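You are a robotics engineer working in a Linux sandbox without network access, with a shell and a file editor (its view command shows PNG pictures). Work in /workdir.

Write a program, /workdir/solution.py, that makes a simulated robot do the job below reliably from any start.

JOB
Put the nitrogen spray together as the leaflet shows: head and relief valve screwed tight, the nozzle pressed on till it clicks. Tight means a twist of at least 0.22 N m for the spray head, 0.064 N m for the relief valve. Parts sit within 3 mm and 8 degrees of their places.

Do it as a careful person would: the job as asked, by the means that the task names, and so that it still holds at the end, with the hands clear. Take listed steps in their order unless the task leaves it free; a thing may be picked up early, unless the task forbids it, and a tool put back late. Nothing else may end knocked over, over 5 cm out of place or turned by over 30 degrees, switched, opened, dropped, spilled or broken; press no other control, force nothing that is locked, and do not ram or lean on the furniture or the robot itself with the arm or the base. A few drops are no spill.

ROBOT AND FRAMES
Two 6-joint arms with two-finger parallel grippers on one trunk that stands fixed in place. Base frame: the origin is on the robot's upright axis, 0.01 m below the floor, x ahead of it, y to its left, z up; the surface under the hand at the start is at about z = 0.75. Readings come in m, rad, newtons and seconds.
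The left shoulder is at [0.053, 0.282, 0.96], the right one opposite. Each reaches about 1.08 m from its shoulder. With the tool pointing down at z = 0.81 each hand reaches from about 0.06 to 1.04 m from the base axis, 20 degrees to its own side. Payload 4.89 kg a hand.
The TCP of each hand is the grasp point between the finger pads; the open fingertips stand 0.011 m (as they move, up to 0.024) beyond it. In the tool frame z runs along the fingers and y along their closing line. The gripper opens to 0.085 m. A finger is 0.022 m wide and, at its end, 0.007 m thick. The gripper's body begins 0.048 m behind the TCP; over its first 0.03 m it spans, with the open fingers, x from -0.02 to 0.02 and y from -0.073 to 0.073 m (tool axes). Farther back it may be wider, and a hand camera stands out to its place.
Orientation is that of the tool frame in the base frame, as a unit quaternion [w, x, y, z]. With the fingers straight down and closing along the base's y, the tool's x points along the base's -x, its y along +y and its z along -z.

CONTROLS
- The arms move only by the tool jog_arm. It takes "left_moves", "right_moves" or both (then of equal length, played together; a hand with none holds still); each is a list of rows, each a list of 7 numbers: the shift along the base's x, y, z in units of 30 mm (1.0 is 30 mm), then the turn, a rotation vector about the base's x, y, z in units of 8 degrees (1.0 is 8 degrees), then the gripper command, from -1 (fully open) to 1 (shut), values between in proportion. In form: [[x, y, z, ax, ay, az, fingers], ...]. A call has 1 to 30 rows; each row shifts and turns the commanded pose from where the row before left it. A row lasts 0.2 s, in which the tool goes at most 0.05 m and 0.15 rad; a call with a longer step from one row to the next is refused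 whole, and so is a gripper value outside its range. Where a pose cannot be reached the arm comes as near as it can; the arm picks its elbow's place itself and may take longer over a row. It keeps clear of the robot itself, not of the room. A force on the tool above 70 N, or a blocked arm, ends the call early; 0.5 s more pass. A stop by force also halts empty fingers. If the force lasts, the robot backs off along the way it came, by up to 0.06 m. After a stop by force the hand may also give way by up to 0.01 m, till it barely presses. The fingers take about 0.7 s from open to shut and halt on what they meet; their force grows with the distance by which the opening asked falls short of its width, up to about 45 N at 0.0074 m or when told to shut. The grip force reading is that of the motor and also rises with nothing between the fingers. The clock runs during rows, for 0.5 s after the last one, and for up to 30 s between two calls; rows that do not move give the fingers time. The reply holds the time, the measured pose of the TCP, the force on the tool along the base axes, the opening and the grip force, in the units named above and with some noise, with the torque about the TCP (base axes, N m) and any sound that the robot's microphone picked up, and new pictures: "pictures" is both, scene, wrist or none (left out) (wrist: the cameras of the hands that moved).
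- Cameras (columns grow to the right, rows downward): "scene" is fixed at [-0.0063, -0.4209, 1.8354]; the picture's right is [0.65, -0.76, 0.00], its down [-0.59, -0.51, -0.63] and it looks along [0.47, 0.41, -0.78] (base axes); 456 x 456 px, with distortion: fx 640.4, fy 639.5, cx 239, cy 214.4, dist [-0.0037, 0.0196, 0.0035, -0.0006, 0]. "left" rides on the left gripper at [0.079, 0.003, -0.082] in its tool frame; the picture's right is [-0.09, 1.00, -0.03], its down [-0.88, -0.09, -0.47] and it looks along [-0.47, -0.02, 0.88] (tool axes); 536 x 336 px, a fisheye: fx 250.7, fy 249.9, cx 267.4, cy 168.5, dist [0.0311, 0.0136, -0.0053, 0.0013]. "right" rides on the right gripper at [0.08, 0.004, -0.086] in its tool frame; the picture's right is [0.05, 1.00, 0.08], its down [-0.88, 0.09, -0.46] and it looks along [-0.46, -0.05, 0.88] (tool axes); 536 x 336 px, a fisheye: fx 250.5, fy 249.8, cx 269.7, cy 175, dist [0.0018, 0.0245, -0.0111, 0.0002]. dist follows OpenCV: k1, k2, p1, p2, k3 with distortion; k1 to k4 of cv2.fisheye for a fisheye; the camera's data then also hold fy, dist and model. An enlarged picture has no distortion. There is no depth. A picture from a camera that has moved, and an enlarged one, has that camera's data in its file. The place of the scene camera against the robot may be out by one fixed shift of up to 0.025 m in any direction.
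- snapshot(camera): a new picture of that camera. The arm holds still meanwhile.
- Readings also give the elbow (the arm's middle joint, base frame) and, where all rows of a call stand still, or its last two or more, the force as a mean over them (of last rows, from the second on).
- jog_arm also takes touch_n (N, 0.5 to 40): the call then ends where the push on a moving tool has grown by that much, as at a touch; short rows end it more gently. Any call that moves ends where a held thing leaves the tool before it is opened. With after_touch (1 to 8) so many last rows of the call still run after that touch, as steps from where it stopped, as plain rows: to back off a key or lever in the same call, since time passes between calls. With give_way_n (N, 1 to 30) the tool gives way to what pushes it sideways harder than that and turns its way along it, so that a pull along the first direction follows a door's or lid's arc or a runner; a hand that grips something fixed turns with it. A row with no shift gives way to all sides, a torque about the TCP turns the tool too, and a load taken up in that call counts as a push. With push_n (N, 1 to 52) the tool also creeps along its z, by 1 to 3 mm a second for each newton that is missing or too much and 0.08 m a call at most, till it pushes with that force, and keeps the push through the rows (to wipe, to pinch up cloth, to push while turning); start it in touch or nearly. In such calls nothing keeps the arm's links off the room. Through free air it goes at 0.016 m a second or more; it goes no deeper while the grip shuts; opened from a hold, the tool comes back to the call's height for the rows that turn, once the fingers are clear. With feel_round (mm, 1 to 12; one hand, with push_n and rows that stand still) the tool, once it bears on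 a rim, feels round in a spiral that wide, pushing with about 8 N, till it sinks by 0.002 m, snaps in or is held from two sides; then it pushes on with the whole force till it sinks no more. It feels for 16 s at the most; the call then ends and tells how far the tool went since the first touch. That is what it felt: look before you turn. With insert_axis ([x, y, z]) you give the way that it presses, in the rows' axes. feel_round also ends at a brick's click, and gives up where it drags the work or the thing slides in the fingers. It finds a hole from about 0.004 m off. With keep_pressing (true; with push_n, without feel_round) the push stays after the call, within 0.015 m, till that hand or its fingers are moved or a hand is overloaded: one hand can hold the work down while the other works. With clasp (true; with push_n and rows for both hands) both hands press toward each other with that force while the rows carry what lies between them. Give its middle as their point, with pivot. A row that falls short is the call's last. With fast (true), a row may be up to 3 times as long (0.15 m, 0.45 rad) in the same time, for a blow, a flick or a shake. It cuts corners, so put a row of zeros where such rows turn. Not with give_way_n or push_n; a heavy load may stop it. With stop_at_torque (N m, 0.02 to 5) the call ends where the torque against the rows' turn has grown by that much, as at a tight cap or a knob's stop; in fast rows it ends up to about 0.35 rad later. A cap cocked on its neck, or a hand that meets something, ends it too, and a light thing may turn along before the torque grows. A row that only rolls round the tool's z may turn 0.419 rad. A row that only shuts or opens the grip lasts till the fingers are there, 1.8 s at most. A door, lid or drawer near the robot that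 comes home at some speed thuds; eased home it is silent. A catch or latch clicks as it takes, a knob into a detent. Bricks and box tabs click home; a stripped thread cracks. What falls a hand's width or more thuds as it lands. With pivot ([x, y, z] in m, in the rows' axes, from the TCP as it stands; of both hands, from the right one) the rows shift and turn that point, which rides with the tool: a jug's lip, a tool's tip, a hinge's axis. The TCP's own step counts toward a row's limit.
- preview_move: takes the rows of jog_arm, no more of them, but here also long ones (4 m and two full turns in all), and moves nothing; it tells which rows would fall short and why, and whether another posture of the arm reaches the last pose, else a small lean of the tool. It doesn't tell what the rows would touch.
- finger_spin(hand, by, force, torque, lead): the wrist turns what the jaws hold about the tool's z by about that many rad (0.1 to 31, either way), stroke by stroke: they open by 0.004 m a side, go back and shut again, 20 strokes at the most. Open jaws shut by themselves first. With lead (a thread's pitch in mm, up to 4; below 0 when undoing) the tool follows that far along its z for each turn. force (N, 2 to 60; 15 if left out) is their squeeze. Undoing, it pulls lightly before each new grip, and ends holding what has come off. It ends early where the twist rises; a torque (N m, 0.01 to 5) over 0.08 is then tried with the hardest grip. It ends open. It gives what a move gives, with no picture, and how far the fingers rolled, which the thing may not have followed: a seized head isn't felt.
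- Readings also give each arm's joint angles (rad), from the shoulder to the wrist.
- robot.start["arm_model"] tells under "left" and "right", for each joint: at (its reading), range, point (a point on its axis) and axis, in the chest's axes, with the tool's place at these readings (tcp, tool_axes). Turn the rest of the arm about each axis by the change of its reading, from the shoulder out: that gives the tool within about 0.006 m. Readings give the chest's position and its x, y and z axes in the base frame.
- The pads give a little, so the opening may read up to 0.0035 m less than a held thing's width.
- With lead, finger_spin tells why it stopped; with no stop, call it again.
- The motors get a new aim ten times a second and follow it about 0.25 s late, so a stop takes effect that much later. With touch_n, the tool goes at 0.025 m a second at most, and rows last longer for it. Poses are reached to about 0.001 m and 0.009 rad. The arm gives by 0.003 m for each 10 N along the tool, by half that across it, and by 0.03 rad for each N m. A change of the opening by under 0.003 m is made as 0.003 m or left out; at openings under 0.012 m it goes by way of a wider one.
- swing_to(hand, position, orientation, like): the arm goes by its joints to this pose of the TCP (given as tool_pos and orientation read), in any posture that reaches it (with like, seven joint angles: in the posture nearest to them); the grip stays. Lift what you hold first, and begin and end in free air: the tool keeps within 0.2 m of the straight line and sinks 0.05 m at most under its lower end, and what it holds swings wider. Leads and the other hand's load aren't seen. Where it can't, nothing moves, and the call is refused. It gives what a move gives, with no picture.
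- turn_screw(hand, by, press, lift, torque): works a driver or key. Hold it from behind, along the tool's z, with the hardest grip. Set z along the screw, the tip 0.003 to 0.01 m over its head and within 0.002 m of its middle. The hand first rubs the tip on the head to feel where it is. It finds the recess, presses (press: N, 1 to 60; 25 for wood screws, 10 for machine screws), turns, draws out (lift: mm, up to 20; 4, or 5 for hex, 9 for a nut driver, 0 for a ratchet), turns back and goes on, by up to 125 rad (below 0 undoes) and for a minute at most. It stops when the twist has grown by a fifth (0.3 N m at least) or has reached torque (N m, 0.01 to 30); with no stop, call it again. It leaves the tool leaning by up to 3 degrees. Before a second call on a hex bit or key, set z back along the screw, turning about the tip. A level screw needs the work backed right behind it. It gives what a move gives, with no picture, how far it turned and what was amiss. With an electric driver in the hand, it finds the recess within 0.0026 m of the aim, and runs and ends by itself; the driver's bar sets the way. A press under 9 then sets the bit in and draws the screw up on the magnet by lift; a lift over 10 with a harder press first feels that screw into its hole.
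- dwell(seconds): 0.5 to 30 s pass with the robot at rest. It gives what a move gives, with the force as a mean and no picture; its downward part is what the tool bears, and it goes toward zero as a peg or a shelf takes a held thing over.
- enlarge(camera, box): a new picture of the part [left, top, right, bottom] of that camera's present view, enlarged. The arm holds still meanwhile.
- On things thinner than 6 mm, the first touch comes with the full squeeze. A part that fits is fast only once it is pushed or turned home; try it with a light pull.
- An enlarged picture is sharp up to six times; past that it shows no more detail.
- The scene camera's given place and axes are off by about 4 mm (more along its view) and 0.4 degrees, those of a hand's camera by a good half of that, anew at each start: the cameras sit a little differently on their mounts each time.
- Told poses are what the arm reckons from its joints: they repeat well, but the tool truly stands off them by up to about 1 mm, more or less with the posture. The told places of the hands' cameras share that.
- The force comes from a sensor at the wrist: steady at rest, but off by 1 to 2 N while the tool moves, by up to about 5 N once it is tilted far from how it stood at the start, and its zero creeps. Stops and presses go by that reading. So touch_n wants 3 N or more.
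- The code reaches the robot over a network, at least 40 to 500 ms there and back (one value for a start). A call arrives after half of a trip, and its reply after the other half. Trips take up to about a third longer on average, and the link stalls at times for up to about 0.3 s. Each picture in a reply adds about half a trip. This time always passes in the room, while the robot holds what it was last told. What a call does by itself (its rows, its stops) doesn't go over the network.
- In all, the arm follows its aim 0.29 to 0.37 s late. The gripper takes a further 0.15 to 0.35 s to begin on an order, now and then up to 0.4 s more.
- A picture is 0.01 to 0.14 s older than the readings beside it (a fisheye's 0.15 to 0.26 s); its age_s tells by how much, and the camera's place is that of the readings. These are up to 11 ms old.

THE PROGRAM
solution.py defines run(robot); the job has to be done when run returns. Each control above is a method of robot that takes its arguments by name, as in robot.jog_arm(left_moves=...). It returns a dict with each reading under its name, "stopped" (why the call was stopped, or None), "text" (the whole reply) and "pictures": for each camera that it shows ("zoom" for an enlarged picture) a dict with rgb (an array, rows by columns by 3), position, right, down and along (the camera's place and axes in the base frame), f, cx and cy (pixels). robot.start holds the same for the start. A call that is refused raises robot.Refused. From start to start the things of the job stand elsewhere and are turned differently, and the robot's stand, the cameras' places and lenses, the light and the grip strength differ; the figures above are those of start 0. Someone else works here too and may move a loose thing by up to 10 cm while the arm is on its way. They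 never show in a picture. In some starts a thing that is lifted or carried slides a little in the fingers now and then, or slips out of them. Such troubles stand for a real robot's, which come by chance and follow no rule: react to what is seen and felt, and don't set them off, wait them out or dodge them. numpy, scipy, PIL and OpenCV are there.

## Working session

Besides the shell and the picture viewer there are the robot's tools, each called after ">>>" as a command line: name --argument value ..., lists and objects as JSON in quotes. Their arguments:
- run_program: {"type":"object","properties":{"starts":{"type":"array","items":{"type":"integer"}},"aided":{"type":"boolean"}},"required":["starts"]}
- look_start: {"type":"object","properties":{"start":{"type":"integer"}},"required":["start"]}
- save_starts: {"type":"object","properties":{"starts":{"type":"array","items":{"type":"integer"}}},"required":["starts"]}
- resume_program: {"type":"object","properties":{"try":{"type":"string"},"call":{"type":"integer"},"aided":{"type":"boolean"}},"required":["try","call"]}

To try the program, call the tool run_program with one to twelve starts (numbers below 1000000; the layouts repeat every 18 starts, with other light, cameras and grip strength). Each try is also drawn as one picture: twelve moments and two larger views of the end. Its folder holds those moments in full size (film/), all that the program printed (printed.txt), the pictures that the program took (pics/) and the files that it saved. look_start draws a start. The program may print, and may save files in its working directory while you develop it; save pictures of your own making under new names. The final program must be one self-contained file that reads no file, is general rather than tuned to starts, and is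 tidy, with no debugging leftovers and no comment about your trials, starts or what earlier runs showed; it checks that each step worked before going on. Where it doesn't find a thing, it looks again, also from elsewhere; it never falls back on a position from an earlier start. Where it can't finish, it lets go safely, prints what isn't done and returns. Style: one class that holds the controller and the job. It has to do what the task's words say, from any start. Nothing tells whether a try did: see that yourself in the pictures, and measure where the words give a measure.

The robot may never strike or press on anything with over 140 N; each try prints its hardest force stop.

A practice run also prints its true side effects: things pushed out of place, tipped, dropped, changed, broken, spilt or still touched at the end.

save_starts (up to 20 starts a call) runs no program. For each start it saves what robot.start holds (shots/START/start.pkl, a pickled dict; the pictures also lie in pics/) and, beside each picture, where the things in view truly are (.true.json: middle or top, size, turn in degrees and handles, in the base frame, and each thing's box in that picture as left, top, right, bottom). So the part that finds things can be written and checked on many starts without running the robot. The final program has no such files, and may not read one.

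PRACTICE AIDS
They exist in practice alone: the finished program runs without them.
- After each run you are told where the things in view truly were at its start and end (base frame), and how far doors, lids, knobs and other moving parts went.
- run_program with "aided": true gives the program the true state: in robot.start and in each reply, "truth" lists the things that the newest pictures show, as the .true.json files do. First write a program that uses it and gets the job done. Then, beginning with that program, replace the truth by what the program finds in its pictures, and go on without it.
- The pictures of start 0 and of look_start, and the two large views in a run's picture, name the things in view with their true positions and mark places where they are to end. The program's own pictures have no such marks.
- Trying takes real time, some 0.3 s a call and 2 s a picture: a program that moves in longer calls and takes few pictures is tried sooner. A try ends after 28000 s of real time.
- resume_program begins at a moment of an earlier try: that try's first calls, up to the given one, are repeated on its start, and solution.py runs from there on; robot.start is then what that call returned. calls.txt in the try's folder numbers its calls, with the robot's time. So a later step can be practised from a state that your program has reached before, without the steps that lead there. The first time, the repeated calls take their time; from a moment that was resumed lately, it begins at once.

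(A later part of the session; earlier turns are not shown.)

```bash
cd /workdir; cat dev/m2.py
```

```text
    # ---------------------------------------------------------------- pictures

    def zoom(self, hand, point, size):
        """A view from the hand's camera round a point, about size metres wide."""
        lens = self.arms[hand].lens
        ray = placed(inv(self.tool(hand) @ self.arms[hand].mount), point)
        middle = [lens["cx"], lens["cy"]] + lens["f"] * unit(ray[:2]) * np.arctan2(norm(ray[:2]), ray[2])
        limit = np.array(lens["rgb"].shape[1::-1])
        half = int(np.clip(lens["f"] * np.arctan(size / 2 / norm(ray)), 43, limit.min() / 2))
        left, top = np.clip(middle.astype(int) - half, 0, limit - 2 * half).tolist()
        picture = self.call("enlarge", camera=hand, box=[left, top, left + 2 * half, top + 2 * half])["pictures"]["zoom"]
        near = [each for each in HANDS if each == hand or norm(self.tool(each)[:3, 3] - point) < 0.2]
        return Record(
            hand=hand, camera=camera_pose(picture), f=picture["f"], middle=np.array([picture["cx"], picture["cy"]]),
            rgb=cv2.GaussianBlur(np.float32(picture["rgb"]), (0, 0), 0.8), tints={},
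            grippers=[piece(placed(self.tool(each), corners)).faces
                      for each in near for corners in hand_boxes(self.width(each))])

    def viewpoints(self, hand, point, distance, rises=(72, 55, 38), ignore=()):
        """Tool poses from which the camera looks at the point, their lines of sight, and how cramped each line is."""
        sights = directions(12, rises)
        steps = np.linspace(0.015, distance, 40)[:, None]
        ray = point + steps[..., None] * sights
        room = np.minimum(self.gap(ray, ignore), self.arm_gap(OTHER[hand], ray)) / np.minimum(steps / 2, 0.025)
        cramped = 1 - np.clip(room.min(axis=0), -0.5, 1)
        axes = axes_of(-directions(6, (70, 52, 35))[:, None], heading(angles(12))).reshape(-1, 3, 3)
        local = -sights @ axes
        inward = np.arctan2(-local[..., 0], local[..., 2])
        which, sight = np.nonzero((inward > radians(2)) & (inward < radians(21)) & (abs(local[..., 1]) < 0.42))
        poses = pose_of(point + distance * sights[sight] - axes[which] @ self.arms[hand].mount[:3, 3], axes[which])
        usable = (self.posture(hand, poses).slack > 0.05) & (poses[:, 2, 3] > self.floor + 0.11)
        return poses[usable], sights[sight][usable], cramped[sight][usable]

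    def look_round(self, hand, point, size, ignore=()):
        """Close views of a point from three sides."""
        poses, sights, cramped = self.viewpoints(hand, point, 0.23, ignore=ignore)
        penalty, views = 3 * cramped + self.random.uniform(0, 0.2, len(poses)), []
        for _ in range(3):
            index = self.go_to_best(hand, poses, self.effort(hand, poses) + penalty)
            if index is None:
                break
            views.append(self.zoom(hand, point, size))
            penalty += 8 * np.maximum(0.75 - norm(sights - sights[index]), 0)
        return views

    def balance_white(self, hand, views):
        """Takes the brighter half of wide views, which is table, for neutral."""
        colours = np.vstack([view.rgb[::6, ::6].reshape(-1, 3) for view in views]) + 1
        colours = colours[colours.max(axis=1) < 250]
        colours = colours[colours.sum(axis=1) > np.median(colours.sum(axis=1))]
        self.arms[hand].white = np.median(colours / colours.mean(axis=1, keepdims=True), axis=0)

    def tint(self, view, name):
        """How much each pixel has the named colour, from 0 to 1."""
        if name not in view.tints:
            red, green, blue = np.moveaxis(np.log(view.rgb / self.arms[view.hand].white + 12), -1, 0)
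            warm, yellow, bright = red - green, green - blue, np.maximum(np.maximum(red, green), blue)
            measure = {
                "brass": lambda: np.minimum(yellow - 0.3, 0.4 + 0.2 * yellow - warm),
                "red": lambda: warm - 0.25 * np.maximum(yellow, 0) - 0.33,
                "blue": lambda: -1.5 * (yellow + 0.4 * warm + 0.38),
                "board": lambda: -3 * (yellow + warm + 0.16),
                "dark": lambda: (np.percentile(bright[::4, ::4], 60) - bright - 0.6) / 3,
            }[name]()
            view.tints[name] = np.float32(np.clip(0.5 + 2 * measure, 0, 1))
        return view.tints[name]

    def eye(self, view):
        return view.camera @ self.arms[view.hand].correction

    def project(self, view, points):
        eye = self.eye(view)
        ray = (points - eye[:3, 3]) @ eye[:3, :3]
        return view.middle + view.f * ray[..., :2] / np.maximum(ray[..., 2:], 1e-3)

    def rays(self, view, pixels):
        return unit(np.insert((pixels - view.middle) / view.f, 2, 1, axis=-1) @ self.eye(view)[:3, :3].T)

    def sees(self, view, points, ignore=()):
        """Whether each point is in the picture, clear of the grippers and of the things not to be ignored."""
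        pixels, eye = self.project(view, points), self.eye(view)[:3, 3]
        seen = ((pixels > 3) & (pixels < np.array(view.rgb.shape[1::-1]) - 4)).all(axis=1)
        for faces in view.grippers:
            seen[seen] = ~hidden_by(faces, eye, points[seen])
        ray = points[seen] + np.geomspace(0.003, 0.13, 12)[:, None, None] * unit(eye - points[seen])
        seen[seen] = self.gap(ray, ignore).min(axis=0) > -0.001
        return seen

    def vote(self, views, points, tint, ignore=()):
        """Per view and point: 1 where the picture has the tint there, 0 where not, NaN where it is not seen."""
        votes = np.full((len(views), len(points)), np.nan)
        for row, view in zip(votes, views):
            seen = self.sees(view, points, ignore)
            column, line = np.round(self.project(view, points[seen])).astype(int).T
            row[seen] = self.tint(view, tint)[line, column] > 0.5
        return votes

    def clouds(self, views, tint, low, high, step, radius, ignore=()):
        """Clusters of the cells between two corners that have the tint in the views; the densest first."""
        cells = [np.zeros((0, 3))]
        for view in views:
            eye = self.eye(view)[:3, 3]
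            far = norm((low + high) / 2 - eye)
            skip = max(1, int(0.8 * step * view.f / far))
            rays = self.rays(view, skip * np.argwhere(self.tint(view, tint)[::skip, ::skip] > 0.5)[:, ::-1])
            for distance in np.arange(0.05, far + norm(high - low) / 2, step):
                points = eye + distance * rays
                cells.append(points[((points > low) & (points < high)).all(axis=1)])
        shape = ((high - low) / step).astype(int) + 1
        numbers = np.unique(np.ravel_multi_index(((np.vstack(cells) - low) / step).astype(int).T, shape))
        cells = low + step * (np.column_stack(np.unravel_index(numbers, shape)) + 0.5)
        cells = cells[sum(ndimage.map_coordinates(self.tint(view, tint), self.project(view, cells).T[::-1], order=0) > 0.5
                          for view in views) >= 2]
        votes = self.vote(views, cells, tint, ignore)
        needed = np.maximum(2, 0.7 * np.isfinite(votes).sum(axis=0))
        cells = cells[(np.nansum(votes, axis=0) >= needed) & (self.gap(cells, ignore) > 0.002)]
        while len(cells) > 5:
            some = cells[::1 + len(cells) // 500]
            centre = some[KDTree(some).query_ball_point(some, radius, return_length=True).argmax()]
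            for _ in range(3):
                cloud = cells[norm(cells - centre) < radius]
                centre = cloud.mean(axis=0)
            yield cloud
            cells = cells[norm(cells - centre) > radius + 0.015]

    # ---------------------------------------------------------------- fitting shapes to pictures

    def whole(self, name):
        return [name, *self.fitted] if name == "canister" else [name]

    def outline(self, view, name, pose, count=None):
        """Per piece, of the first count: its tint, visible points of its outline and their normals in the picture."""
        eye = placed(inv(pose), self.eye(view)[:3, 3]) / self.scale
        pieces, points, normals, owners = self.shapes[name][:count], [], [], []
        for index, part in enumerate(pieces):
            if part.outlined:
                pixels = self.project(view, placed(pose, self.scale * part.points))
                loop = cv2.convexHull(np.float32(pixels), returnPoints=False)[:, 0]
                loop = np.append(loop, loop[0])
                sides = np.diff(pixels[loop], axis=0)
                length = np.append(0, np.cumsum(norm(sides)))
                stops = np.linspace(0, length[-1], int(np.clip(length[-1] / 6, 8, 80)) + 2)[1:-1]
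                points += [np.stack([np.interp(stops, length, part.points[loop, k]) for k in range(3)], axis=1)]
                normals += [unit(sides[np.searchsorted(length, stops) - 1] @ [[0, -1], [1, 0]])]
                owners += [index] * len(stops)
        points, normals, owners = np.vstack(points), np.vstack(normals), np.array(owners)
        seen = self.sees(view, placed(pose, self.scale * points), self.whole(name))
        for index, part in enumerate(pieces):
            if part.faces is not None:
                others = seen & (owners != index)
                seen[others] = ~hidden_by(part.faces, eye, points[others])
        return [(pieces[index].tint, self.scale * points[seen & (owners == index)], normals[seen & (owners == index)])
                for index in np.unique(owners[seen])]

    def edges(self, view, outline, pose, reach):
        """Rows of outline point, normal, the picture's edge along that normal, and its weight: 0 if there is none."""
        rows = [np.zeros((0, 7))]
        for tint, points, normals in outline:
            span = int(np.clip(reach * view.f / norm(placed(pose, points[0]) - view.camera[:3, 3]), 4, 100))
            steps = np.arange(-span - 1, span + 2)
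            pixels = self.project(view, placed(pose, points))
            across = pixels[:, None] + steps[:, None] * normals[:, None]
            aside = 1.5 * (normals @ [[0, 1], [-1, 0]])[:, None]
            colour = sum(sample(view.rgb, across + k * aside) for k in (-1, 0, 1)) / 3
            strength = norm(colour[:, 2:] - colour[:, :-2]) / (norm(colour.mean(axis=1))[:, None] + 40)
            if tint:
                amount = sample(self.tint(view, tint), across)
                fall = ndimage.uniform_filter1d(amount[:, :-2] - amount[:, 2:], 5, axis=1)
                strength = (strength + 0.5 * fall) * np.clip(fall / 0.06, 0, 1)
            best = 1 + (strength * np.exp(-(steps[1:-1] / span) ** 2))[:, 1:-1].argmax(axis=1)
            before, peak, after = (strength[np.arange(len(best)), best + k] for k in (-1, 0, 1))
            fine = np.clip((after - before) / np.maximum(4 * peak - 2 * before - 2 * after, 1e-6), -1, 1)
            rows.append(np.column_stack([points, normals, dot(normals, pixels) + best - span + fine,
                                         (peak > 0.035) * (1.0 if tint else 0.4)]))
        return np.vstack(rows)

    def misfit(self, view, pose, rows):
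        return dot(rows[:, 3:5], self.project(view, placed(pose, rows[:, :3]))) - rows[:, 5]

    def fit(self, name, pose, views, freedom=ANY_WAY, reaches=(4, 3, 2, 1.2, 0.7, 0, 0), count=None):
        """Moves the pose till the outline lies on the pictures' edges, sought within each reach (mm) in turn.

        Gives the pose and its match: the share of the outline that lies on edges.
        """
        for turn, reach in enumerate(reaches):
            if turn % 3 == 0:
                outlines = [self.outline(view, name, pose, count) for view in views]
            found = [self.edges(view, outline, pose, reach / 1000) for view, outline in zip(views, outlines)]
            trust, pivot = np.vstack(found)[:, 6], self.middle(name, pose)
            if np.count_nonzero(trust) < 8:
                return Record(pose=pose, match=0.0)
            errors, slopes = [], []
            for view, rows in zip(views, found):
                errors += [self.misfit(view, pose, rows)]
                pull = np.column_stack([self.misfit(view, shifted(pose, 1e-5 * e), rows) - errors[-1] for e in (X, Y, Z)])
                slopes += [1e5 * np.hstack([pull, np.cross(placed(pose, rows[:, :3]) - pivot, pull) / 0.02])]
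            errors, slopes, step = np.concatenate(errors), np.vstack(slopes) @ freedom.T, np.zeros(len(freedom))
            for _ in range(4):
                weights = trust / (1 + ((errors + slopes @ step) / max(1.0, 1.5 * reach)) ** 2)
                step = -np.linalg.solve(slopes.T * weights @ slopes + 1e6 * np.eye(len(freedom)),
                                        slopes.T @ (weights * errors))
            motion = step @ freedom
            pose = pose_of(pivot + motion[:3], turned(motion[3:] / 0.02)) @ shifted(pose, -pivot)
        return Record(pose=pose, match=np.mean((trust > 0) * np.exp(-((errors + slopes @ step) / 2.5) ** 2)))

    def guesses(self, name, views, near):
        """Rough poses of a loose part, from where its colour shows near a point."""
        thing = THINGS[name]
        reach = self.metres(35 + 0.6 * thing.span)
        low, high = np.maximum(near - reach, [-9, -9, self.floor - 0.008]), near + reach
        radius = {"valve": 0.016, "nozzle": 0.016}.get(name, self.metres(0.7 * thing.span))
        clouds = self.clouds(views, thing.pieces[0].tint, low, high, 0.003 if name == "head" else 0.002, radius, [name])
        for cloud in itertools.islice(clouds, 2):
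            if name == "tube":
                a, b = cloud[self.random.integers(len(cloud), size=(2, 100))]
                on_line = norm(np.cross(cloud[:, None] - a, unit(b - a + 1e-9))) < 0.004
                lengths = [len(np.unique((cloud[on] @ unit(way) / 0.004).round())) for on, way in zip(on_line.T, b - a)]
                rod = cloud[on_line[:, np.argmax(lengths + 0.001 * on_line.sum(axis=0))]]
                centre = rod.mean(axis=0)
                longest = np.linalg.svd(rod - centre, full_matrices=False)[2][0]
                yield [pose_of(centre + tip * way, axes_of(way, X + 0.1 * Y)) for way in (longest, -longest)
                       for along in [(rod - centre) @ way] for tip in (along.min(), *along.max() - self.metres([89, 116]))]
            else:
                ways = directions(4, [65]) if name == "ring" else np.vstack([directions(10, [0]), -Z])
                poses = pose_of(cloud.mean(axis=0) - self.metres(thing.middle) * ways, axes_of(ways, X + Z))
                if name == "head":
                    level = max(self.floor - poses[0, 2, 3], 0) * Z
                    poses = np.concatenate([poses, shifted(poses[0], level + 0.011 * heading(angles(6)))])
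                yield poses

    def belief(self, name, views, fit):
        """A fit's match; less if the part would be mostly out of sight, none if it would stand inside something."""
        if name == "canister" or self.is_at_seat(name, fit.pose):
            return fit.match
        points, radii = np.hsplit(self.spheres(name, fit.pose), [3])
        seen = np.mean([self.sees(view, points, [name]) for view in views])
        room = np.minimum(self.height(points), self.gap(points, set(PARTS) - set(self.fitted))) - radii[:, 0]
        return fit.match * min(seen / 0.65, 1) * (room.min() > -0.005)

    def recognise(self, name, views, guesses, freedom=ANY_WAY):
        """The most believable fit that any of the rough poses leads to."""
        def best(fits, count):
            fits = [Record(pose=fit.pose, match=self.belief(name, views, fit)) for fit in fits]
            return sorted(fits, key=lambda fit: -fit.match)[:count]

        if name in ("head", "nozzle"):
            bodies = [self.fit(name, pose, views, reaches=(9, 7, 5, 3, 2, 1), count=1) for pose in guesses]
            start = self.middle(name, guesses[0])
            body = max(bodies, key=lambda fit: fit.match - (norm(self.middle(name, fit.pose) - start) > 0.025)).pose
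            guesses = [body, body @ pose_of(self.metres(1.9 * THINGS[name].middle * Z), axes_of(-Z, X))]
        if {"head", "nozzle"} & set(self.whole(name)):
            fits = [self.fit(name, pose, views, freedom, (4, 2, 1)) for body in guesses for pose in spun(body, angles(30))]
        else:
            fits = [self.fit(name, pose, views, freedom, (7, 5, 3, 2, 1)) for pose in guesses]
        return best([self.fit(name, fit.pose, views, freedom) for fit in best(fits, 4)], 1)[0]
```

```bash
cd /workdir; cat dev/m3.py
```

```text
    # ---------------------------------------------------------------- finding things

    def overview(self, centre):
        """Wide views of the table round a point, from high up, three with each hand."""
        views = []
        for hand in HANDS:
            self.park(OTHER[hand])
            side = np.sign(self.arms[hand].base[1]) * Y
            for back, out in ((0.16, 0.15), (0.08, 0.26), (0, 0.15)):
                place = [centre[0] - back, centre[1], 1.1] + out * side
                pulls = np.arange(0, 0.3, 0.02)
                poses = pose_of(place + pulls[:, None] * unit((self.arms[hand].base - place) * (1 - Z)), axes_of(-Z, side))
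                if self.go_to_best(hand, poses, pulls) is not None:
                    views.append(self.zoom(hand, np.array([*centre[:2], 0.75]) + 0.1 * side, 0.55))
        return views

    def find_board(self, views):
        """Pose of the large blue-green patch on the table, or None."""
        for hand in {view.hand for view in views}:
            self.balance_white(hand, [view for view in views if view.hand == hand])
        cells = grid([0.4, -0.6, 0.75], [1.05, 0.6, 0.751], 0.006)[:, :, 0]
        covered = np.zeros(cells.shape[:2], bool)
        for view in views:
            board = np.float32((self.tint(view, "board") > 0.5) & (self.tint(view, "dark") < 0.6))
            covered |= cv2.remap(board, np.float32(self.project(view, cells)), None, cv2.INTER_NEAREST) > 0
        patches, count = ndimage.label(ndimage.binary_opening(covered, iterations=3))
        if count == 0:
            return None
        patch = cells[patches == 1 + np.bincount(patches.ravel())[1:].argmax()]
        middle, sides, angle = cv2.minAreaRect(np.float32(patch[:, :2]))
        if not 0.35 < max(sides) < 0.65:
            return None
        return spun(pose_of([*middle, 0.75]), radians(angle + 90 * (sides[1] > sides[0])))

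    def find_bores(self, views):
        """Dark round openings high over the board, such as the canister's and the tube stand's."""
        cells = placed(self.poses["board"], grid([-0.22, -0.17, 0.075], [0.22, 0.17, 0.145], 0.004))
        rim = 0.0135 * heading(angles(8))
        contrast = []
        for view in views:
            light = np.log(view.rgb.mean(axis=2) + 12)
            around = [sample(light, self.project(view, cells.reshape(len(cells), -1, 3) + off))
                      for off in [*rim, *(0.3 * rim[::2])]]
            step = (np.min(around[:8], axis=0) - np.max(around[8:], axis=0)).reshape(cells.shape[:3])
            contrast.append(ndimage.maximum_filter(np.clip(step, 0, 1), (3, 3, 1)))
        score, bores = ndimage.gaussian_filter(np.sqrt(contrast).mean(axis=0), 1), []
        while score.max() > 0.35 and len(bores) < 2:
            bores.append(cells[np.unravel_index(score.argmax(), score.shape)])
            score[norm((cells - bores[-1])[..., :2]) < 0.04] = 0
        return sorted(bores, key=lambda bore: -bore[2])

    def find_leaflet(self, views):
        """Half-spaces that enclose the leaning leaflet, from its print seen in pairs of pictures; or None."""
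        sift, points = cv2.SIFT_create(contrastThreshold=0.02), [np.zeros((0, 3))]
        marks = [sift.detectAndCompute(cv2.convertScaleAbs(view.rgb[..., 1], alpha=160 / np.median(view.rgb)), None)
                 for view in views]
        for pair in itertools.combinations([k for k, mark in enumerate(marks) if len(mark[0]) > 2], 2):
            matches = cv2.BFMatcher().knnMatch(marks[pair[0]][1], marks[pair[1]][1], k=2)
            matches = [(a.queryIdx, a.trainIdx) for a, b in matches if a.distance < 0.8 * b.distance]
            if matches:
                a, b = (self.rays(views[k], np.array([marks[k][0][i].pt for i in column]))
                        for k, column in zip(pair, zip(*matches)))
                first, second = (self.eye(views[k])[:3, 3] for k in pair)
                across = np.cross(a, b)
                depth = dot(np.cross(second - first, b), across) / (dot(across, across) + 1e-12)
                points.append((first + depth[:, None] * a)[abs(unit(across) @ (second - first)) < 0.004])
        points = np.vstack(points)
        local = placed(inv(self.poses["board"]), points)
        points = points[(abs(local[:, 2] - 0.16) < 0.14) & (norm(local) < 0.65) & (abs(local[:, 1]) > 0.13)]
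        if len(points) < 30:
            return None
        a, b, c = points[self.random.integers(len(points), size=(3, 300))]
        near = abs(dot(points[:, None] - a, unit(np.cross(b - a, c - a) + 1e-9 * Z))) < 0.005
        points = points[near[:, near.sum(axis=0).argmax()]]
        middle = points.mean(axis=0)
        normal = np.linalg.eigh(np.cov(points.T))[1][:, 0]
        normal *= np.sign(normal[2])
        if len(points) < 30 or normal[2] > 0.8:
            return None
        along = unit(np.cross(normal, Z))
        back = np.cross(along, Z)
        low, high = np.sort(points @ along)[[2, -3]]
        spare = max(LEAFLET_WIDTH - high + low, 0.03)
        top = max(self.floor + LEAFLET_HEIGHT, np.sort(points[:, 2])[-3] + 0.015)
        rear = back @ middle + (top - middle[2]) * normal[2] / norm(normal[:2]) + 0.06
        return np.array([[*normal, normal @ middle + 0.002], [*along, high + spare], [*-along, spare - low],
                         [*Z, top], [*back, rear]])

    def calibrate(self, hand, views):
        """Corrects the camera's place on the hand till its views of the canister's bore agree.

        Gives the bore's middle and the things' scale.
        """
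        self.park(OTHER[hand])
        arm, canister, found = self.arms[hand], self.poses["canister"], []
        bore = self.middle("canister", canister)

        def add(view):
            fit = self.fit("canister", canister, [view], SHIFT, (10, 8, 5, 3, 1, 0, 0))
            if fit.match > 0.7:
                found.append((view, self.edges(view, self.outline(view, "canister", fit.pose), fit.pose, 0)))
            return fit.match > 0.7

        def misfits(x):
            arm.correction = pose_of(x[:3], turned(x[3:6]))
            pose = shifted(canister, x[6:9]) @ np.diag([1 + x[9], 1 + x[9], 1, 1])
            return np.concatenate([self.misfit(view, pose, rows) * np.sqrt(60 / len(rows)) for view, rows in found]
                                  + [x[:6] * 2000])

        poses, _, cramped = self.viewpoints(hand, bore, 0.17, ignore=["canister"])
        penalty, good = 5 * cramped, 0
        for _ in range(9):
            index = self.go_to_best(hand, poses, 0.3 * self.effort(hand, poses) + penalty) if good < 5 else None
            if index is None:
                break
            good += add(self.zoom(hand, bore, 0.09))
            penalty += (poses[:, :3, :3] * poses[index, :3, :3]).sum(axis=1) @ [1, 1, 4]
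        for view in views:
            if view.hand == hand:
                add(view)
        if len(found) < 4:
            raise RuntimeError(f"the {hand} camera has too few views of the canister")
        x = least_squares(misfits, np.zeros(10), loss="soft_l1").x
        misfits(x)
        return np.append(bore + x[6:9], self.scale * (1 + x[9]))

    def note_furniture(self, views):
        """Finds board, canister and leaflet in wide views; tells whether all three were there."""
        board = self.find_board(views)
        if board is None:
            return False
        self.poses["board"] = board
        bores, leaflet = self.find_bores(views), self.find_leaflet(views)
        if len(bores) < 2 or leaflet is None:
            return False
        self.leaflet = leaflet
        board = self.fit("board", board, views, UPRIGHT, (20, 15, 10, 6, 4)).pose
        self.note("board", spun(board, pi * (placed(inv(board), bores[1])[0] > 0)))
        self.note("canister", pose_of(bores[0] - self.metres(THINGS["canister"].middle * Z)))
        return True

    def survey(self):
        """Finds everything on the table and calibrates both hand cameras."""
        for hand in HANDS:
            self.rise(hand, max(1.11 - self.tool(hand)[2, 3], 0), step=0.03, rest=3)
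        ahead = np.array([0.72, 0, 0.75])
        board = self.find_board([self.zoom(hand, ahead, 1.0) for hand in HANDS])
        for aside in (0, 0.08, -0.08, 0.16, -0.16):
            views = self.overview(ahead + (aside + (0 if board is None else board[1, 3])) * Y - abs(aside) / 2 * X)
            if self.note_furniture(views):
                break
            board = self.find_board(views)
        else:
            raise RuntimeError("the board, the canister or the leaflet was not found")
        *bore, self.scale = np.mean([self.calibrate(hand, views) for hand in HANDS[::-1]], axis=0)
        self.note("canister", pose_of(bore - self.metres(THINGS["canister"].middle * Z)))
        board = self.fit("board", self.poses["board"], views, UPRIGHT, (10, 6, 4, 0)).pose
        self.note("board", shifted(board, (self.poses["canister"] - board)[2, 3] * Z))
        leaflet = self.find_leaflet(views)
        if leaflet is not None:
            self.leaflet = leaflet
        for name in ("head", "nozzle", "valve", "tube", "ring"):
            any(self.inspect(name, place) for place in self.candidates(name, views))

    def candidates(self, name, views):
        """A few places at which wide views may show the thing, the likeliest first."""
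        mark, level = name, self.floor
        if name == "canister":
            if not self.fitted:
                return self.find_bores(views)[:1]
            mark = "head" if "head" in self.fitted else "ring"
            level = self.poses[mark][2, 3]
        low, high, step = (0.008, 0.04, 0.004) if mark == "head" else (-0.008, 0.07, 0.0025)
        clouds = self.clouds(views, THINGS[mark].pieces[0].tint, np.array([0.2, -0.75, level + low]),
                             np.array([1.15, 0.75, level + high]), step,
                             0.014 if mark == "nozzle" else self.metres(0.7 * THINGS[mark].span), self.whole(name))
        return [cloud.mean(axis=0) for cloud in itertools.islice(clouds, 3)]

    def close_views(self, name, point, margin):
        """Views round a point, by the first hand that gets two or more; wider than the thing by margin mm."""
        for hand in self.nearer_first(point):
            self.park(OTHER[hand])
            views = self.look_round(hand, point, self.metres(1.3 * THINGS[name].span + margin), self.whole(name))
            if len(views) >= 2:
                return views
        return []

    def inspect_canister(self, near):
        """Looks closely for the canister's top near a point, and notes its pose if it is there."""
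        views, pose = self.close_views("canister", near, 60), self.poses["canister"]
        if not views:
            return False
        pose = self.fit("canister", shifted(pose, (near - pose[:3, 3]) * (1 - Z)), views, SLIDE, (9, 7, 5, 3)).pose
        best = self.recognise("canister", views, [pose], SLIDE_AND_TURN if "head" in self.fitted else SLIDE)
        if best.match > GOOD_MATCH:
            self.note("canister", best.pose)
        return best.match > GOOD_MATCH

    def inspect(self, name, near, expected=None):
        """Looks closely for the thing near a point, and notes its pose if it is there."""
        if name == "canister":
            return self.inspect_canister(near)
        views, tracked = self.close_views(name, near, 60 if expected is None else 30), []
        if not views:
            return False
        if expected is not None and name != "head" and self.is_at_seat(name, expected):
            tracked = self.track_canister(views, 2)
            views = tracked or views
        best = Record(match=0.0)
        if expected is not None:
            best = self.fit(name, expected, views)
            best.match = self.belief(name, views, best)
        for guesses in self.guesses(name, views, near) if best.match < 0.6 else ():
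            best = max(best, self.recognise(name, views, guesses), key=lambda fit: fit.match)
            if best.match > 0.6:
                break
        if best.match < GOOD_MATCH:
            return False
        self.note(name, best.pose)
        if self.is_seated(name, aside=0.003 if tracked else 0.04):
            upright = pose_of(axes=axes_of(Z, best.pose[:3, 0]))
            upright = shifted(upright, self.focus(name, best.pose) - self.focus(name, upright))
            self.note(name, self.fit(name, upright, views, UPRIGHT, (1, 0, 0)).pose)
            if not tracked:
                off = (self.poses[name] - self.seat(name, "loose"))[:3, 3]
                self.note("canister", shifted(self.poses["canister"], off * (1 - Z)))
        return True

    def search(self, name):
        """Finds a thing whose place is not known, looking ever wider."""
        centre = self.poses.get(name, self.poses["board"])[:3, 3]
        for off in ([0, 0, 0], [0.05, 0.05, 0], [0.05, 0.3, 0], [0.05, -0.3, 0], [-0.2, 0.2, 0], [-0.2, -0.2, 0]):
            views = self.overview(np.clip(centre + off, [0.5, -0.4, 0], [0.85, 0.4, 1]))
            if any(self.inspect(name, place) for place in self.candidates(name, views)):
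                return
            centre = self.poses["board"][:3, 3]
        raise RuntimeError(f"the {name} was not found")
```

```bash
cd /workdir; cat dev/m4.py
```

```text
    # ---------------------------------------------------------------- handling parts

    def seat(self, name, level):
        """The part's pose on its seat, at one of the seat's heights."""
        seat = THINGS[name].seat
        under = self.poses[seat.on]
        return pose_of(placed(under, self.metres([seat.x, 0, getattr(seat, level)])), axes_of(Z, under[:3, 0]))

    def is_at_seat(self, name, pose):
        return (THINGS[name].seat.on in self.whole("canister") and pose[2, 2] > 0.8
                and norm(self.focus(name, pose) - self.focus(name, self.seat(name, "loose"))) < 0.035)

    def is_seated(self, name, level="loose", aside=0.003):
        """Whether the part stands straight on its seat, no higher than the given level."""
        pose = self.poses[name]
        if not self.is_at_seat(name, pose):
            return False
        off = self.focus(name, pose) - self.focus(name, self.seat(name, level))
        return norm(off[:2]) < aside and -0.011 < off[2] < 0.002 and pose[2, 2] > np.cos(radians(12))

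    def holds(self, pose, place, opening, leans):
        """Tool poses in the part's frame that grip it by a handle, and what speaks against each."""
        width, front, aside = self.metres([place.width, place.front, RING_WALL * (place.kind == "wall")])
        frame = np.eye(4)
        if place.kind == "endwise":
            frame = pose_of(width / 2 * Z, axes_of(heading(bearing(pose[2, :3]) + pi / 2), Z))
        elif place.kind == "spout":
            frame = pose_of(self.metres(SPOUT_ROOT), axes_of(SPOUT_AXIS, Z))
        pose = pose @ frame
        lying, tilts = place.kind != "wall" and abs(pose[2, 2]) < 0.85, place.tilts
        if not lying:
            leans, tilts = range(0, 360, 15), [90] if place.kind == "wall" else [90, 70] if pose[2, 2] > 0 else [-45]
        lean, tilt, flip = np.array(list(itertools.product(radians(leans), radians(tilts), (1, -1)))).T
        side, cos, sin = heading(bearing(pose[2, :3]) + lean), np.cos(tilt)[:, None], np.sin(tilt)[:, None]
        along = -sin * Z - cos * side
        tip = (front + HALF_FINGER * cos) * Z + HALF_FINGER * (abs(sin) - 1) * side + aside * np.cross(Z, side)
        holds = pose_of(tip - finger_length(width) * along, axes_of(along, flip[:, None] * (sin * side - cos * Z)))
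        if not lying:
            return frame @ holds, 0.5 * (pi / 2 - tilt) + 0.5 * (flip < 0)
        pads = hand_spheres(opening)[:PAD_SPHERES]
        short = np.maximum(0.001 - (self.height(placed(pose @ holds, pads[:, :3])) - pads[:, 3]).min(axis=1), 0)
        short /= side @ pose[2, :3]
        costs = 0.5 * abs(tilt - pi / 4) + 0.5 * (flip < 0) + abs(lean) + 100 * short
        deep_enough = short < HALF_FINGER - min(0.002, width / 3)
        return frame @ shifted(holds, short[:, None] * side)[deep_enough], costs[deep_enough]

    def spins(self, name, way):
        """Turns about the seat's axis with which the part can be put on in this grip, the best first."""
        hand, spins = way.hand, angles(36)
        clear, loose = (spun(self.seat(name, level), spins) @ way.hold for level in ("clear", "loose"))
        high, low = shifted(clear, 0.025 * Z), shifted(loose, way.early * Z)
        room = np.min([self.elbow_room(hand, poses, way.width + spare, [name])
                       for poses, spare in ((high, 0), (low, 0), (low, 0.011), (low @ DRAWN_BACK, 0.011))], axis=0)
        cost = (0.3 * self.effort(hand, clear) - 60 * np.minimum(room, 0.02)
                - 2 * np.minimum(self.posture(hand, clear).slack, 0.5))
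        order = np.argsort(cost + (name == "nozzle") * abs(wrap(spins)))
        return spins[order][room[order] > 0]

    def grasps(self, name, pose, variety=0.0, leans=(0,), least=0.0):
        """Ways to grip the part where it is, with at least so much room to spare, the best first.

        variety shuffles the order, and leans are those of the fingers round a lying part, in degrees.
        """
        known, ways = self.poses[name], []
        self.note(name, pose)
        for (rank, place), spare in itertools.product(enumerate(THINGS[name].handles), (0.018, 0.008)):
            width, early = self.metres([place.width, place.early])
            holds, costs = self.holds(pose, place, width + spare, leans)
            poses, ignore = pose @ holds, [name] if place.kind == "wall" else []
            for hand in HANDS if len(holds) else ():
                room = np.min([self.elbow_room(hand, shifted(poses, lift * Z), width + gap, ignore)
                               for lift, gap in ((0, 0.002), *itertools.product((0, 0.015, 0.03, 0.05), [spare + 0.003]))], 0)
                cost = (costs + rank + (spare < 0.01) + 0.15 * self.effort(hand, poses) - 40 * np.minimum(room, 0.012)
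                        - np.minimum(self.posture(hand, poses).slack, 0.5) + self.random.uniform(0, variety, len(poses)))
                ways += [Record(hand=hand, hold=holds[k], width=width, opening=width + spare, early=early,
                                to_mount=place.to_mount, cost=cost[k] - 1000 * min(room[k], 0))
                         for k in np.flatnonzero(room > least)]
        self.note(name, known)
        return sorted(ways, key=lambda way: way.cost)

    def direct(self, name, ways):
        """Those grasps with which the part can go straight onto its seat."""
        return (way for way in ways if way.to_mount and len(self.spins(name, way)) > 1)

    def held_pose(self, hand):
        return self.tool(hand) @ inv(self.arms[hand].hold)

    def close_up(self, hand, name, pose):
        return self.zoom(hand, self.middle(name, pose), self.metres(1.2 * THINGS[name].span + 30))

    def pick(self, name, way):
        """From above the part: checks its place, grips and lifts it; tells whether the hand has it."""
        hand, arm, pose = way.hand, self.arms[way.hand], self.poses[name]
        round_from_above = name in ("ring", "valve", "tube") and abs(pose[2, 2]) > 0.85
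        view = self.close_up(hand, name, pose)
        fit = max((self.fit(name, pose, [view], SLIDE if round_from_above else SLIDE_AND_TURN, reaches)
                   for reaches in ((2, 1.5, 1, 0, 0), (10, 8, 6, 4, 3, 2, 1, 0, 0))), key=lambda fit: fit.match)
        if fit.match < GOOD_MATCH:
            return False
        self.note(name, fit.pose)
        grasp = fit.pose @ way.hold
        if self.elbow_room(hand, grasp[None], way.opening, [name])[0] < -0.004:
            return False
        if not self.lower_to(hand, grasp) or not self.close_on(hand, way.width) or self.rise(hand, 0.05):
            self.let_go(hand, way.opening)
            return False
        arm.held, arm.hold, self.news = name, way.hold, ""
        return True

    def close_on(self, hand, width):
        """Shuts the fingers; tells whether they met something of this width."""
        return -min(0.004, 0.6 * width) < self.grip(hand, 0) - width < 0.003

    def lower_to(self, hand, goal):
        """Takes the open fingers straight down to a grasp; tells whether they got there, or nearly."""
        self.move(hand, shifted(goal, np.clip((self.tool(hand) - goal)[2, 3], 0, 0.035) * Z), step=0.008)
        if self.move(hand, goal, step=0.005, touch_n=5):
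            short = (self.tool(hand) - goal)[2, 3]
            self.rise(hand, 0.001)
            return short < 0.002
        self.settle(hand, goal, 0.0006)
        return True

    def load(self, hand, count=1):
        """The push from below and the torque about the vertical on the resting tool, as means of some readings."""
        readings = []
        while len(readings) < count:
            if readings:
                self.follow(hand, [])
            readings.append([self.reading[f"{hand}_{kind}"][2] for kind in ("contact_force", "wrist_torque")])
        push, torque = np.mean(readings, axis=0)
        return Record(push=push, torque=torque)

    def ease(self, hand, free):
        """Takes the push off the tool; free is its load in free air."""
        for _ in range(3):
            push = self.load(hand).push - free.push
            if push > 4:
                self.rise(hand, ARM_GIVE * (push - 2), step=0.006, rest=2)

    def let_go(self, hand, opening=None, backwards=False):
        """Opens the fingers and takes them clear, upwards or back along themselves."""
        arm = self.arms[hand]
        if arm.held:
            self.note(arm.held, self.held_pose(hand))
            if self.has_lost(hand):
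                del self.solids[arm.held]
        arm.held = None
        self.grip(hand, opening or self.width(hand) + 0.011)
        self.move(hand, self.tool(hand) @ DRAWN_BACK if backwards else shifted(self.tool(hand), 0.04 * Z), step=0.012)

    def resting_places(self, hand):
        """Poses on free spots in which the held part can be laid down, the best first."""
        arm, board = self.arms[hand], self.poses["board"]
        name, spots = arm.held, placed(board, grid([-0.2, -0.18, 0], [0.21, 0.19, 0.01], 0.06).reshape(-1, 3))
        body, choices = self.spheres(name, np.eye(4)), []
        for rank, rise in enumerate(radians(THINGS[name].rests)):
            across = heading(angles(12) + pi / 2)
            axes = axes_of(np.cos(rise) * heading(angles(12)) + np.sin(rise) * Z, np.array([across, -across]))
            poses = pose_of(spots[:, None, None], axes).reshape(-1, 4, 4)
            poses = spun(poses, pi / 2 - bearing(arm.hold[:3] @ [0.01, 0, 1, 0]))
            poses = shifted(poses, poses[:, :3, 3] - self.middle(name, poses))
            points = placed(poses, body[:, :3])
            drop = self.height(points * (1 - Z) + self.floor * Z)
            poses = shifted(poses, (self.floor - drop - points[..., 2] + body[:, 3]).max(axis=1)[:, None] * Z)
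            room = (self.gap(placed(poses, body[:, :3]), [name]) - body[:, 3]).min(axis=1)
            poses, room = (each[(room > 0.02) & (np.ptp(drop, axis=1) < 0.001)] for each in (poses, room))
            free = np.min([self.elbow_room(hand, shifted(poses @ arm.hold, lift * Z), self.width(hand) + 0.012, [name])
                           for lift in (0.002, 0.05)], axis=0) > 0
            cost = (rank + norm((poses - self.tool(hand))[:, :2, 3]) / 2 + norm((poses - board)[:, :2, 3])
                    - 3 * np.minimum(room, 0.07) + self.random.uniform(0, 0.1, len(poses)))
            choices += zip(cost[free], poses[free])
        return [pose for _, pose in sorted(choices, key=lambda choice: choice[0])]

    def put_down(self, hand):
        """Lays the held part down, if possible so that it can next go straight onto its seat."""
        name, poses = self.arms[hand].held, []
        if not self.has_lost(hand):
            self.park(OTHER[hand])
            poses = self.resting_places(hand)
        handy = (pose for pose in poses[:60] if any(self.direct(name, self.grasps(name, pose))))
        for pose in itertools.chain(itertools.islice(handy, 3), poses[:40:4]):
            if self.travel(hand, shifted(pose @ self.arms[hand].hold, 0.03 * Z)) or self.has_lost(hand):
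                break
        if not self.has_lost(hand):
            body = self.spheres(name, self.held_pose(hand))
            self.rise(hand, (body[:, 3] - self.height(body[:, :3])).max() - 0.006, step=0.002, touch_n=4)
        self.let_go(hand)

    def has_lost(self, hand):
        return self.width(hand) < 0.001 or "left the tool" in self.news

    def side_view(self, hand, point, size):
        """A view of what the hand is doing at a point, taken by the other hand from across its own line of sight."""
        helper = OTHER[hand]
        own = unit((self.tool(hand) @ self.arms[hand].mount)[:3, 3] - point)
        ignore = [self.arms[hand].held, "canister", "ring", "tube"]
        options = [self.viewpoints(helper, point, distance, (38, 24), ignore) for distance in (0.26, 0.34, 0.45)]
        poses, sights, cramped = map(np.concatenate, zip(*options))
        cost = 0.5 * self.effort(helper, poses) + 3 * cramped + 3 * (sights @ own) ** 2 + 4 * norm(poses[:, :3, 3] - point)
        return [] if self.go_to_best(helper, poses, cost) is None else [self.zoom(helper, point, size)]

    def track_canister(self, views, needed=1):
        """Refits the canister with all that is on it; gives the views that show it, each made to agree with it."""
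        freedom = SLIDE_AND_TURN if "head" in self.fitted else SLIDE
        pose, agreeing = self.fit("canister", self.poses["canister"], views, freedom, (4, 3, 3, 2, 2)).pose, []
        for view in views:
            sideways = axes_of(self.middle("canister", pose) - view.camera[:3, 3], X + Y).T[:2] @ SHIFT
            fit = self.fit("canister", pose, [view], sideways, (3, 2, 1, 0, 0))
            if fit.match > 0.35:
                agreeing.append(Record(**{**vars(view), "camera": shifted(view.camera, (pose - fit.pose)[:3, 3])}))
        if len(agreeing) < needed:
            return []
        self.note("canister", pose)
        return agreeing

    def take_aim(self, hand):
        """Measures seat and held part in the same views; names the one that is not where it should be, if any."""
        arm, name, pose = self.arms[hand], self.arms[hand].held, self.held_pose(hand)
        self.note(name, pose)
        low = max(self.seat(name, "mouth")[2, 3], self.seat("ring", "mouth")[2, 3]) - 0.02
        high = (self.spheres(name, pose) @ [0, 0, 1, 1]).max()
        centre, size = np.array([*pose[:2, 3], (low + high) / 2]), max(high - low, 0.06) + 0.03
        side = self.side_view(hand, centre, size)
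        views = [self.zoom(hand, centre, size), *side]
        if not self.track_canister(views):
            return "canister"
        x, y, z = self.tool(hand)[:3, :3].T
        between_pads = np.array([[*x, 0, 0, 0], [*y, 0, 0, 0], [*z, 0, 0, 0], [0, 0, 0, *y],
                                 [0, 0, 0, *pose[:3, 2] * (name in ("head", "nozzle"))]])
        fit = self.fit(name, pose, views, between_pads)
        if fit.match < 0.6:
            slides = itertools.product((-0.005, 0, 0.005), (-0.005, 0, 0.005), (-0.24, -0.16, -0.08, 0, 0.08, 0.16, 0.24))
            fits = [self.fit(name, self.tool(hand) @ pose_of([a, 0, b], turned(turn * Y)) @ inv(arm.hold), views,
                             between_pads, (5, 3, 2)) for a, b, turn in slides]
            again = self.fit(name, max(fits, key=lambda fit: fit.match).pose, views, between_pads)
            fit = again if again.match > fit.match + 0.05 else fit
        if fit.match < 0.35:
            return name
        arm.hold = inv(fit.pose) @ self.tool(hand)
        return None

    def insert(self, name, way, spin, offsets):
        """Lowers the held part onto its seat, trying each sideways offset; tells whether it went in."""
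        hand, push = way.hand, THINGS[name].seat.push
        clear, mouth, loose = (spun(self.seat(name, level), spin) @ way.hold for level in ("clear", "mouth", "loose"))
        end = shifted(loose, way.early * Z)
        self.move(hand, clear, step=0.006)
        if self.move(hand, shifted(mouth, 0.003 * Z), step=0.005, touch_n=5):
            return False
        for off in offsets:
            self.settle(hand, shifted(mouth, 0.0025 * Z + off), 0.0004)
            free = self.load(hand)
            self.rise(hand, (end - self.tool(hand))[2, 3] - 0.002 - ARM_GIVE * push, step=0.0012, touch_n=push)
            short = (self.tool(hand) - end)[2, 3]
            self.ease(hand, free)
            if short < min(0.5 * (mouth - loose)[2, 3], 0.004) or self.has_lost(hand):
                return True
            self.rise(hand, (mouth - self.tool(hand))[2, 3] + 0.0025)
        return False

    def put_on(self, name, way):
        """Carries the held part to its seat and sets it on; tells whether it went in."""
        hand, spin = way.hand, None
        for attempt in range(5):
            spins = self.spins(name, way)
            if spin not in spins:
                self.park(OTHER[hand])
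                spin = next((spin for spin in spins[:9:3] if not self.has_lost(hand) and self.travel(
                    hand, shifted(spun(self.seat(name, "clear"), spin) @ way.hold, 0.02 * Z))), None)
            if spin is None or self.move(hand, spun(self.seat(name, "clear"), spin) @ way.hold, step=0.008, rest=3):
                return False
            missing, way.hold = self.take_aim(hand), self.arms[hand].hold
            if missing == name or self.has_lost(hand):
                return False
            if missing:
                self.rise(hand, 0.04)
                self.find_canister_again()
                spin = None
            offsets = [0 * Z, *0.001 * heading(angles(4) + attempt)][:5 if attempt else 1]
            if spin in self.spins(name, way) and self.insert(name, way, spin, offsets):
                return True
        self.rise(hand, (self.seat(name, "clear") - self.held_pose(hand))[2, 3] + 0.02)
        return False

    def mount(self, name):
        """Brings a part from wherever it is onto its seat."""
        for attempt in range(12):
            if name not in self.solids:
                self.search(name)
            if self.is_seated(name):
                self.count_as_fitted(name)
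                return
            ways = self.grasps(name, self.poses[name], 0.25 * attempt)
            if len(ways) < 4 or attempt > 3:
                ways = self.grasps(name, self.poses[name], 0.25 * attempt, range(-40, 41, 10), -0.003)
            direct = list(itertools.islice(self.direct(name, ways), 3))
            for way in direct + ways[:4]:
                self.park(OTHER[way.hand])
                self.grip(way.hand, way.opening)
                if self.travel(way.hand, shifted(self.poses[name] @ way.hold, 0.05 * Z), rest=5):
                    break
            else:
                way = None
            if way and self.pick(name, way):
                if any(way is each for each in direct) and self.put_on(name, way):
                    self.let_go(way.hand, backwards=True)
                    self.note(name, shifted(self.poses[name], (self.seat(name, "loose") - self.poses[name])[:3, 3]))
                else:
                    self.put_down(way.hand)
            self.look_again(name)
        raise RuntimeError(f"the {name} could not be set on its seat")

    def find_canister_again(self):
        top = self.poses["head"][:3, 3] + 0.02 * Z if "head" in self.fitted else self.seat("ring", "mouth")[:3, 3]
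        if not self.inspect_canister(top):
            self.search("canister")

    def look_again(self, name):
        """Looks for a part where it was last, and forgets its place if it is not there."""
        pose, canister = self.poses[name], self.poses["canister"]
        found = self.inspect(name, self.focus(name, pose), pose)
        if not found and self.is_at_seat(name, pose):
            self.count_as_fitted(name)
            views = self.overview(pose[:3, 3])
            moved = [place for place in self.candidates("canister", views) if norm((place - canister[:3, 3])[:2]) > 0.02]
            found = any(self.inspect_canister(place) for place in moved)
            self.count_as_fitted(name, False)
            found = found and self.inspect(name, self.focus(name, self.poses[name]), self.poses[name])
        if not found:
            self.solids.pop(name, None)
```

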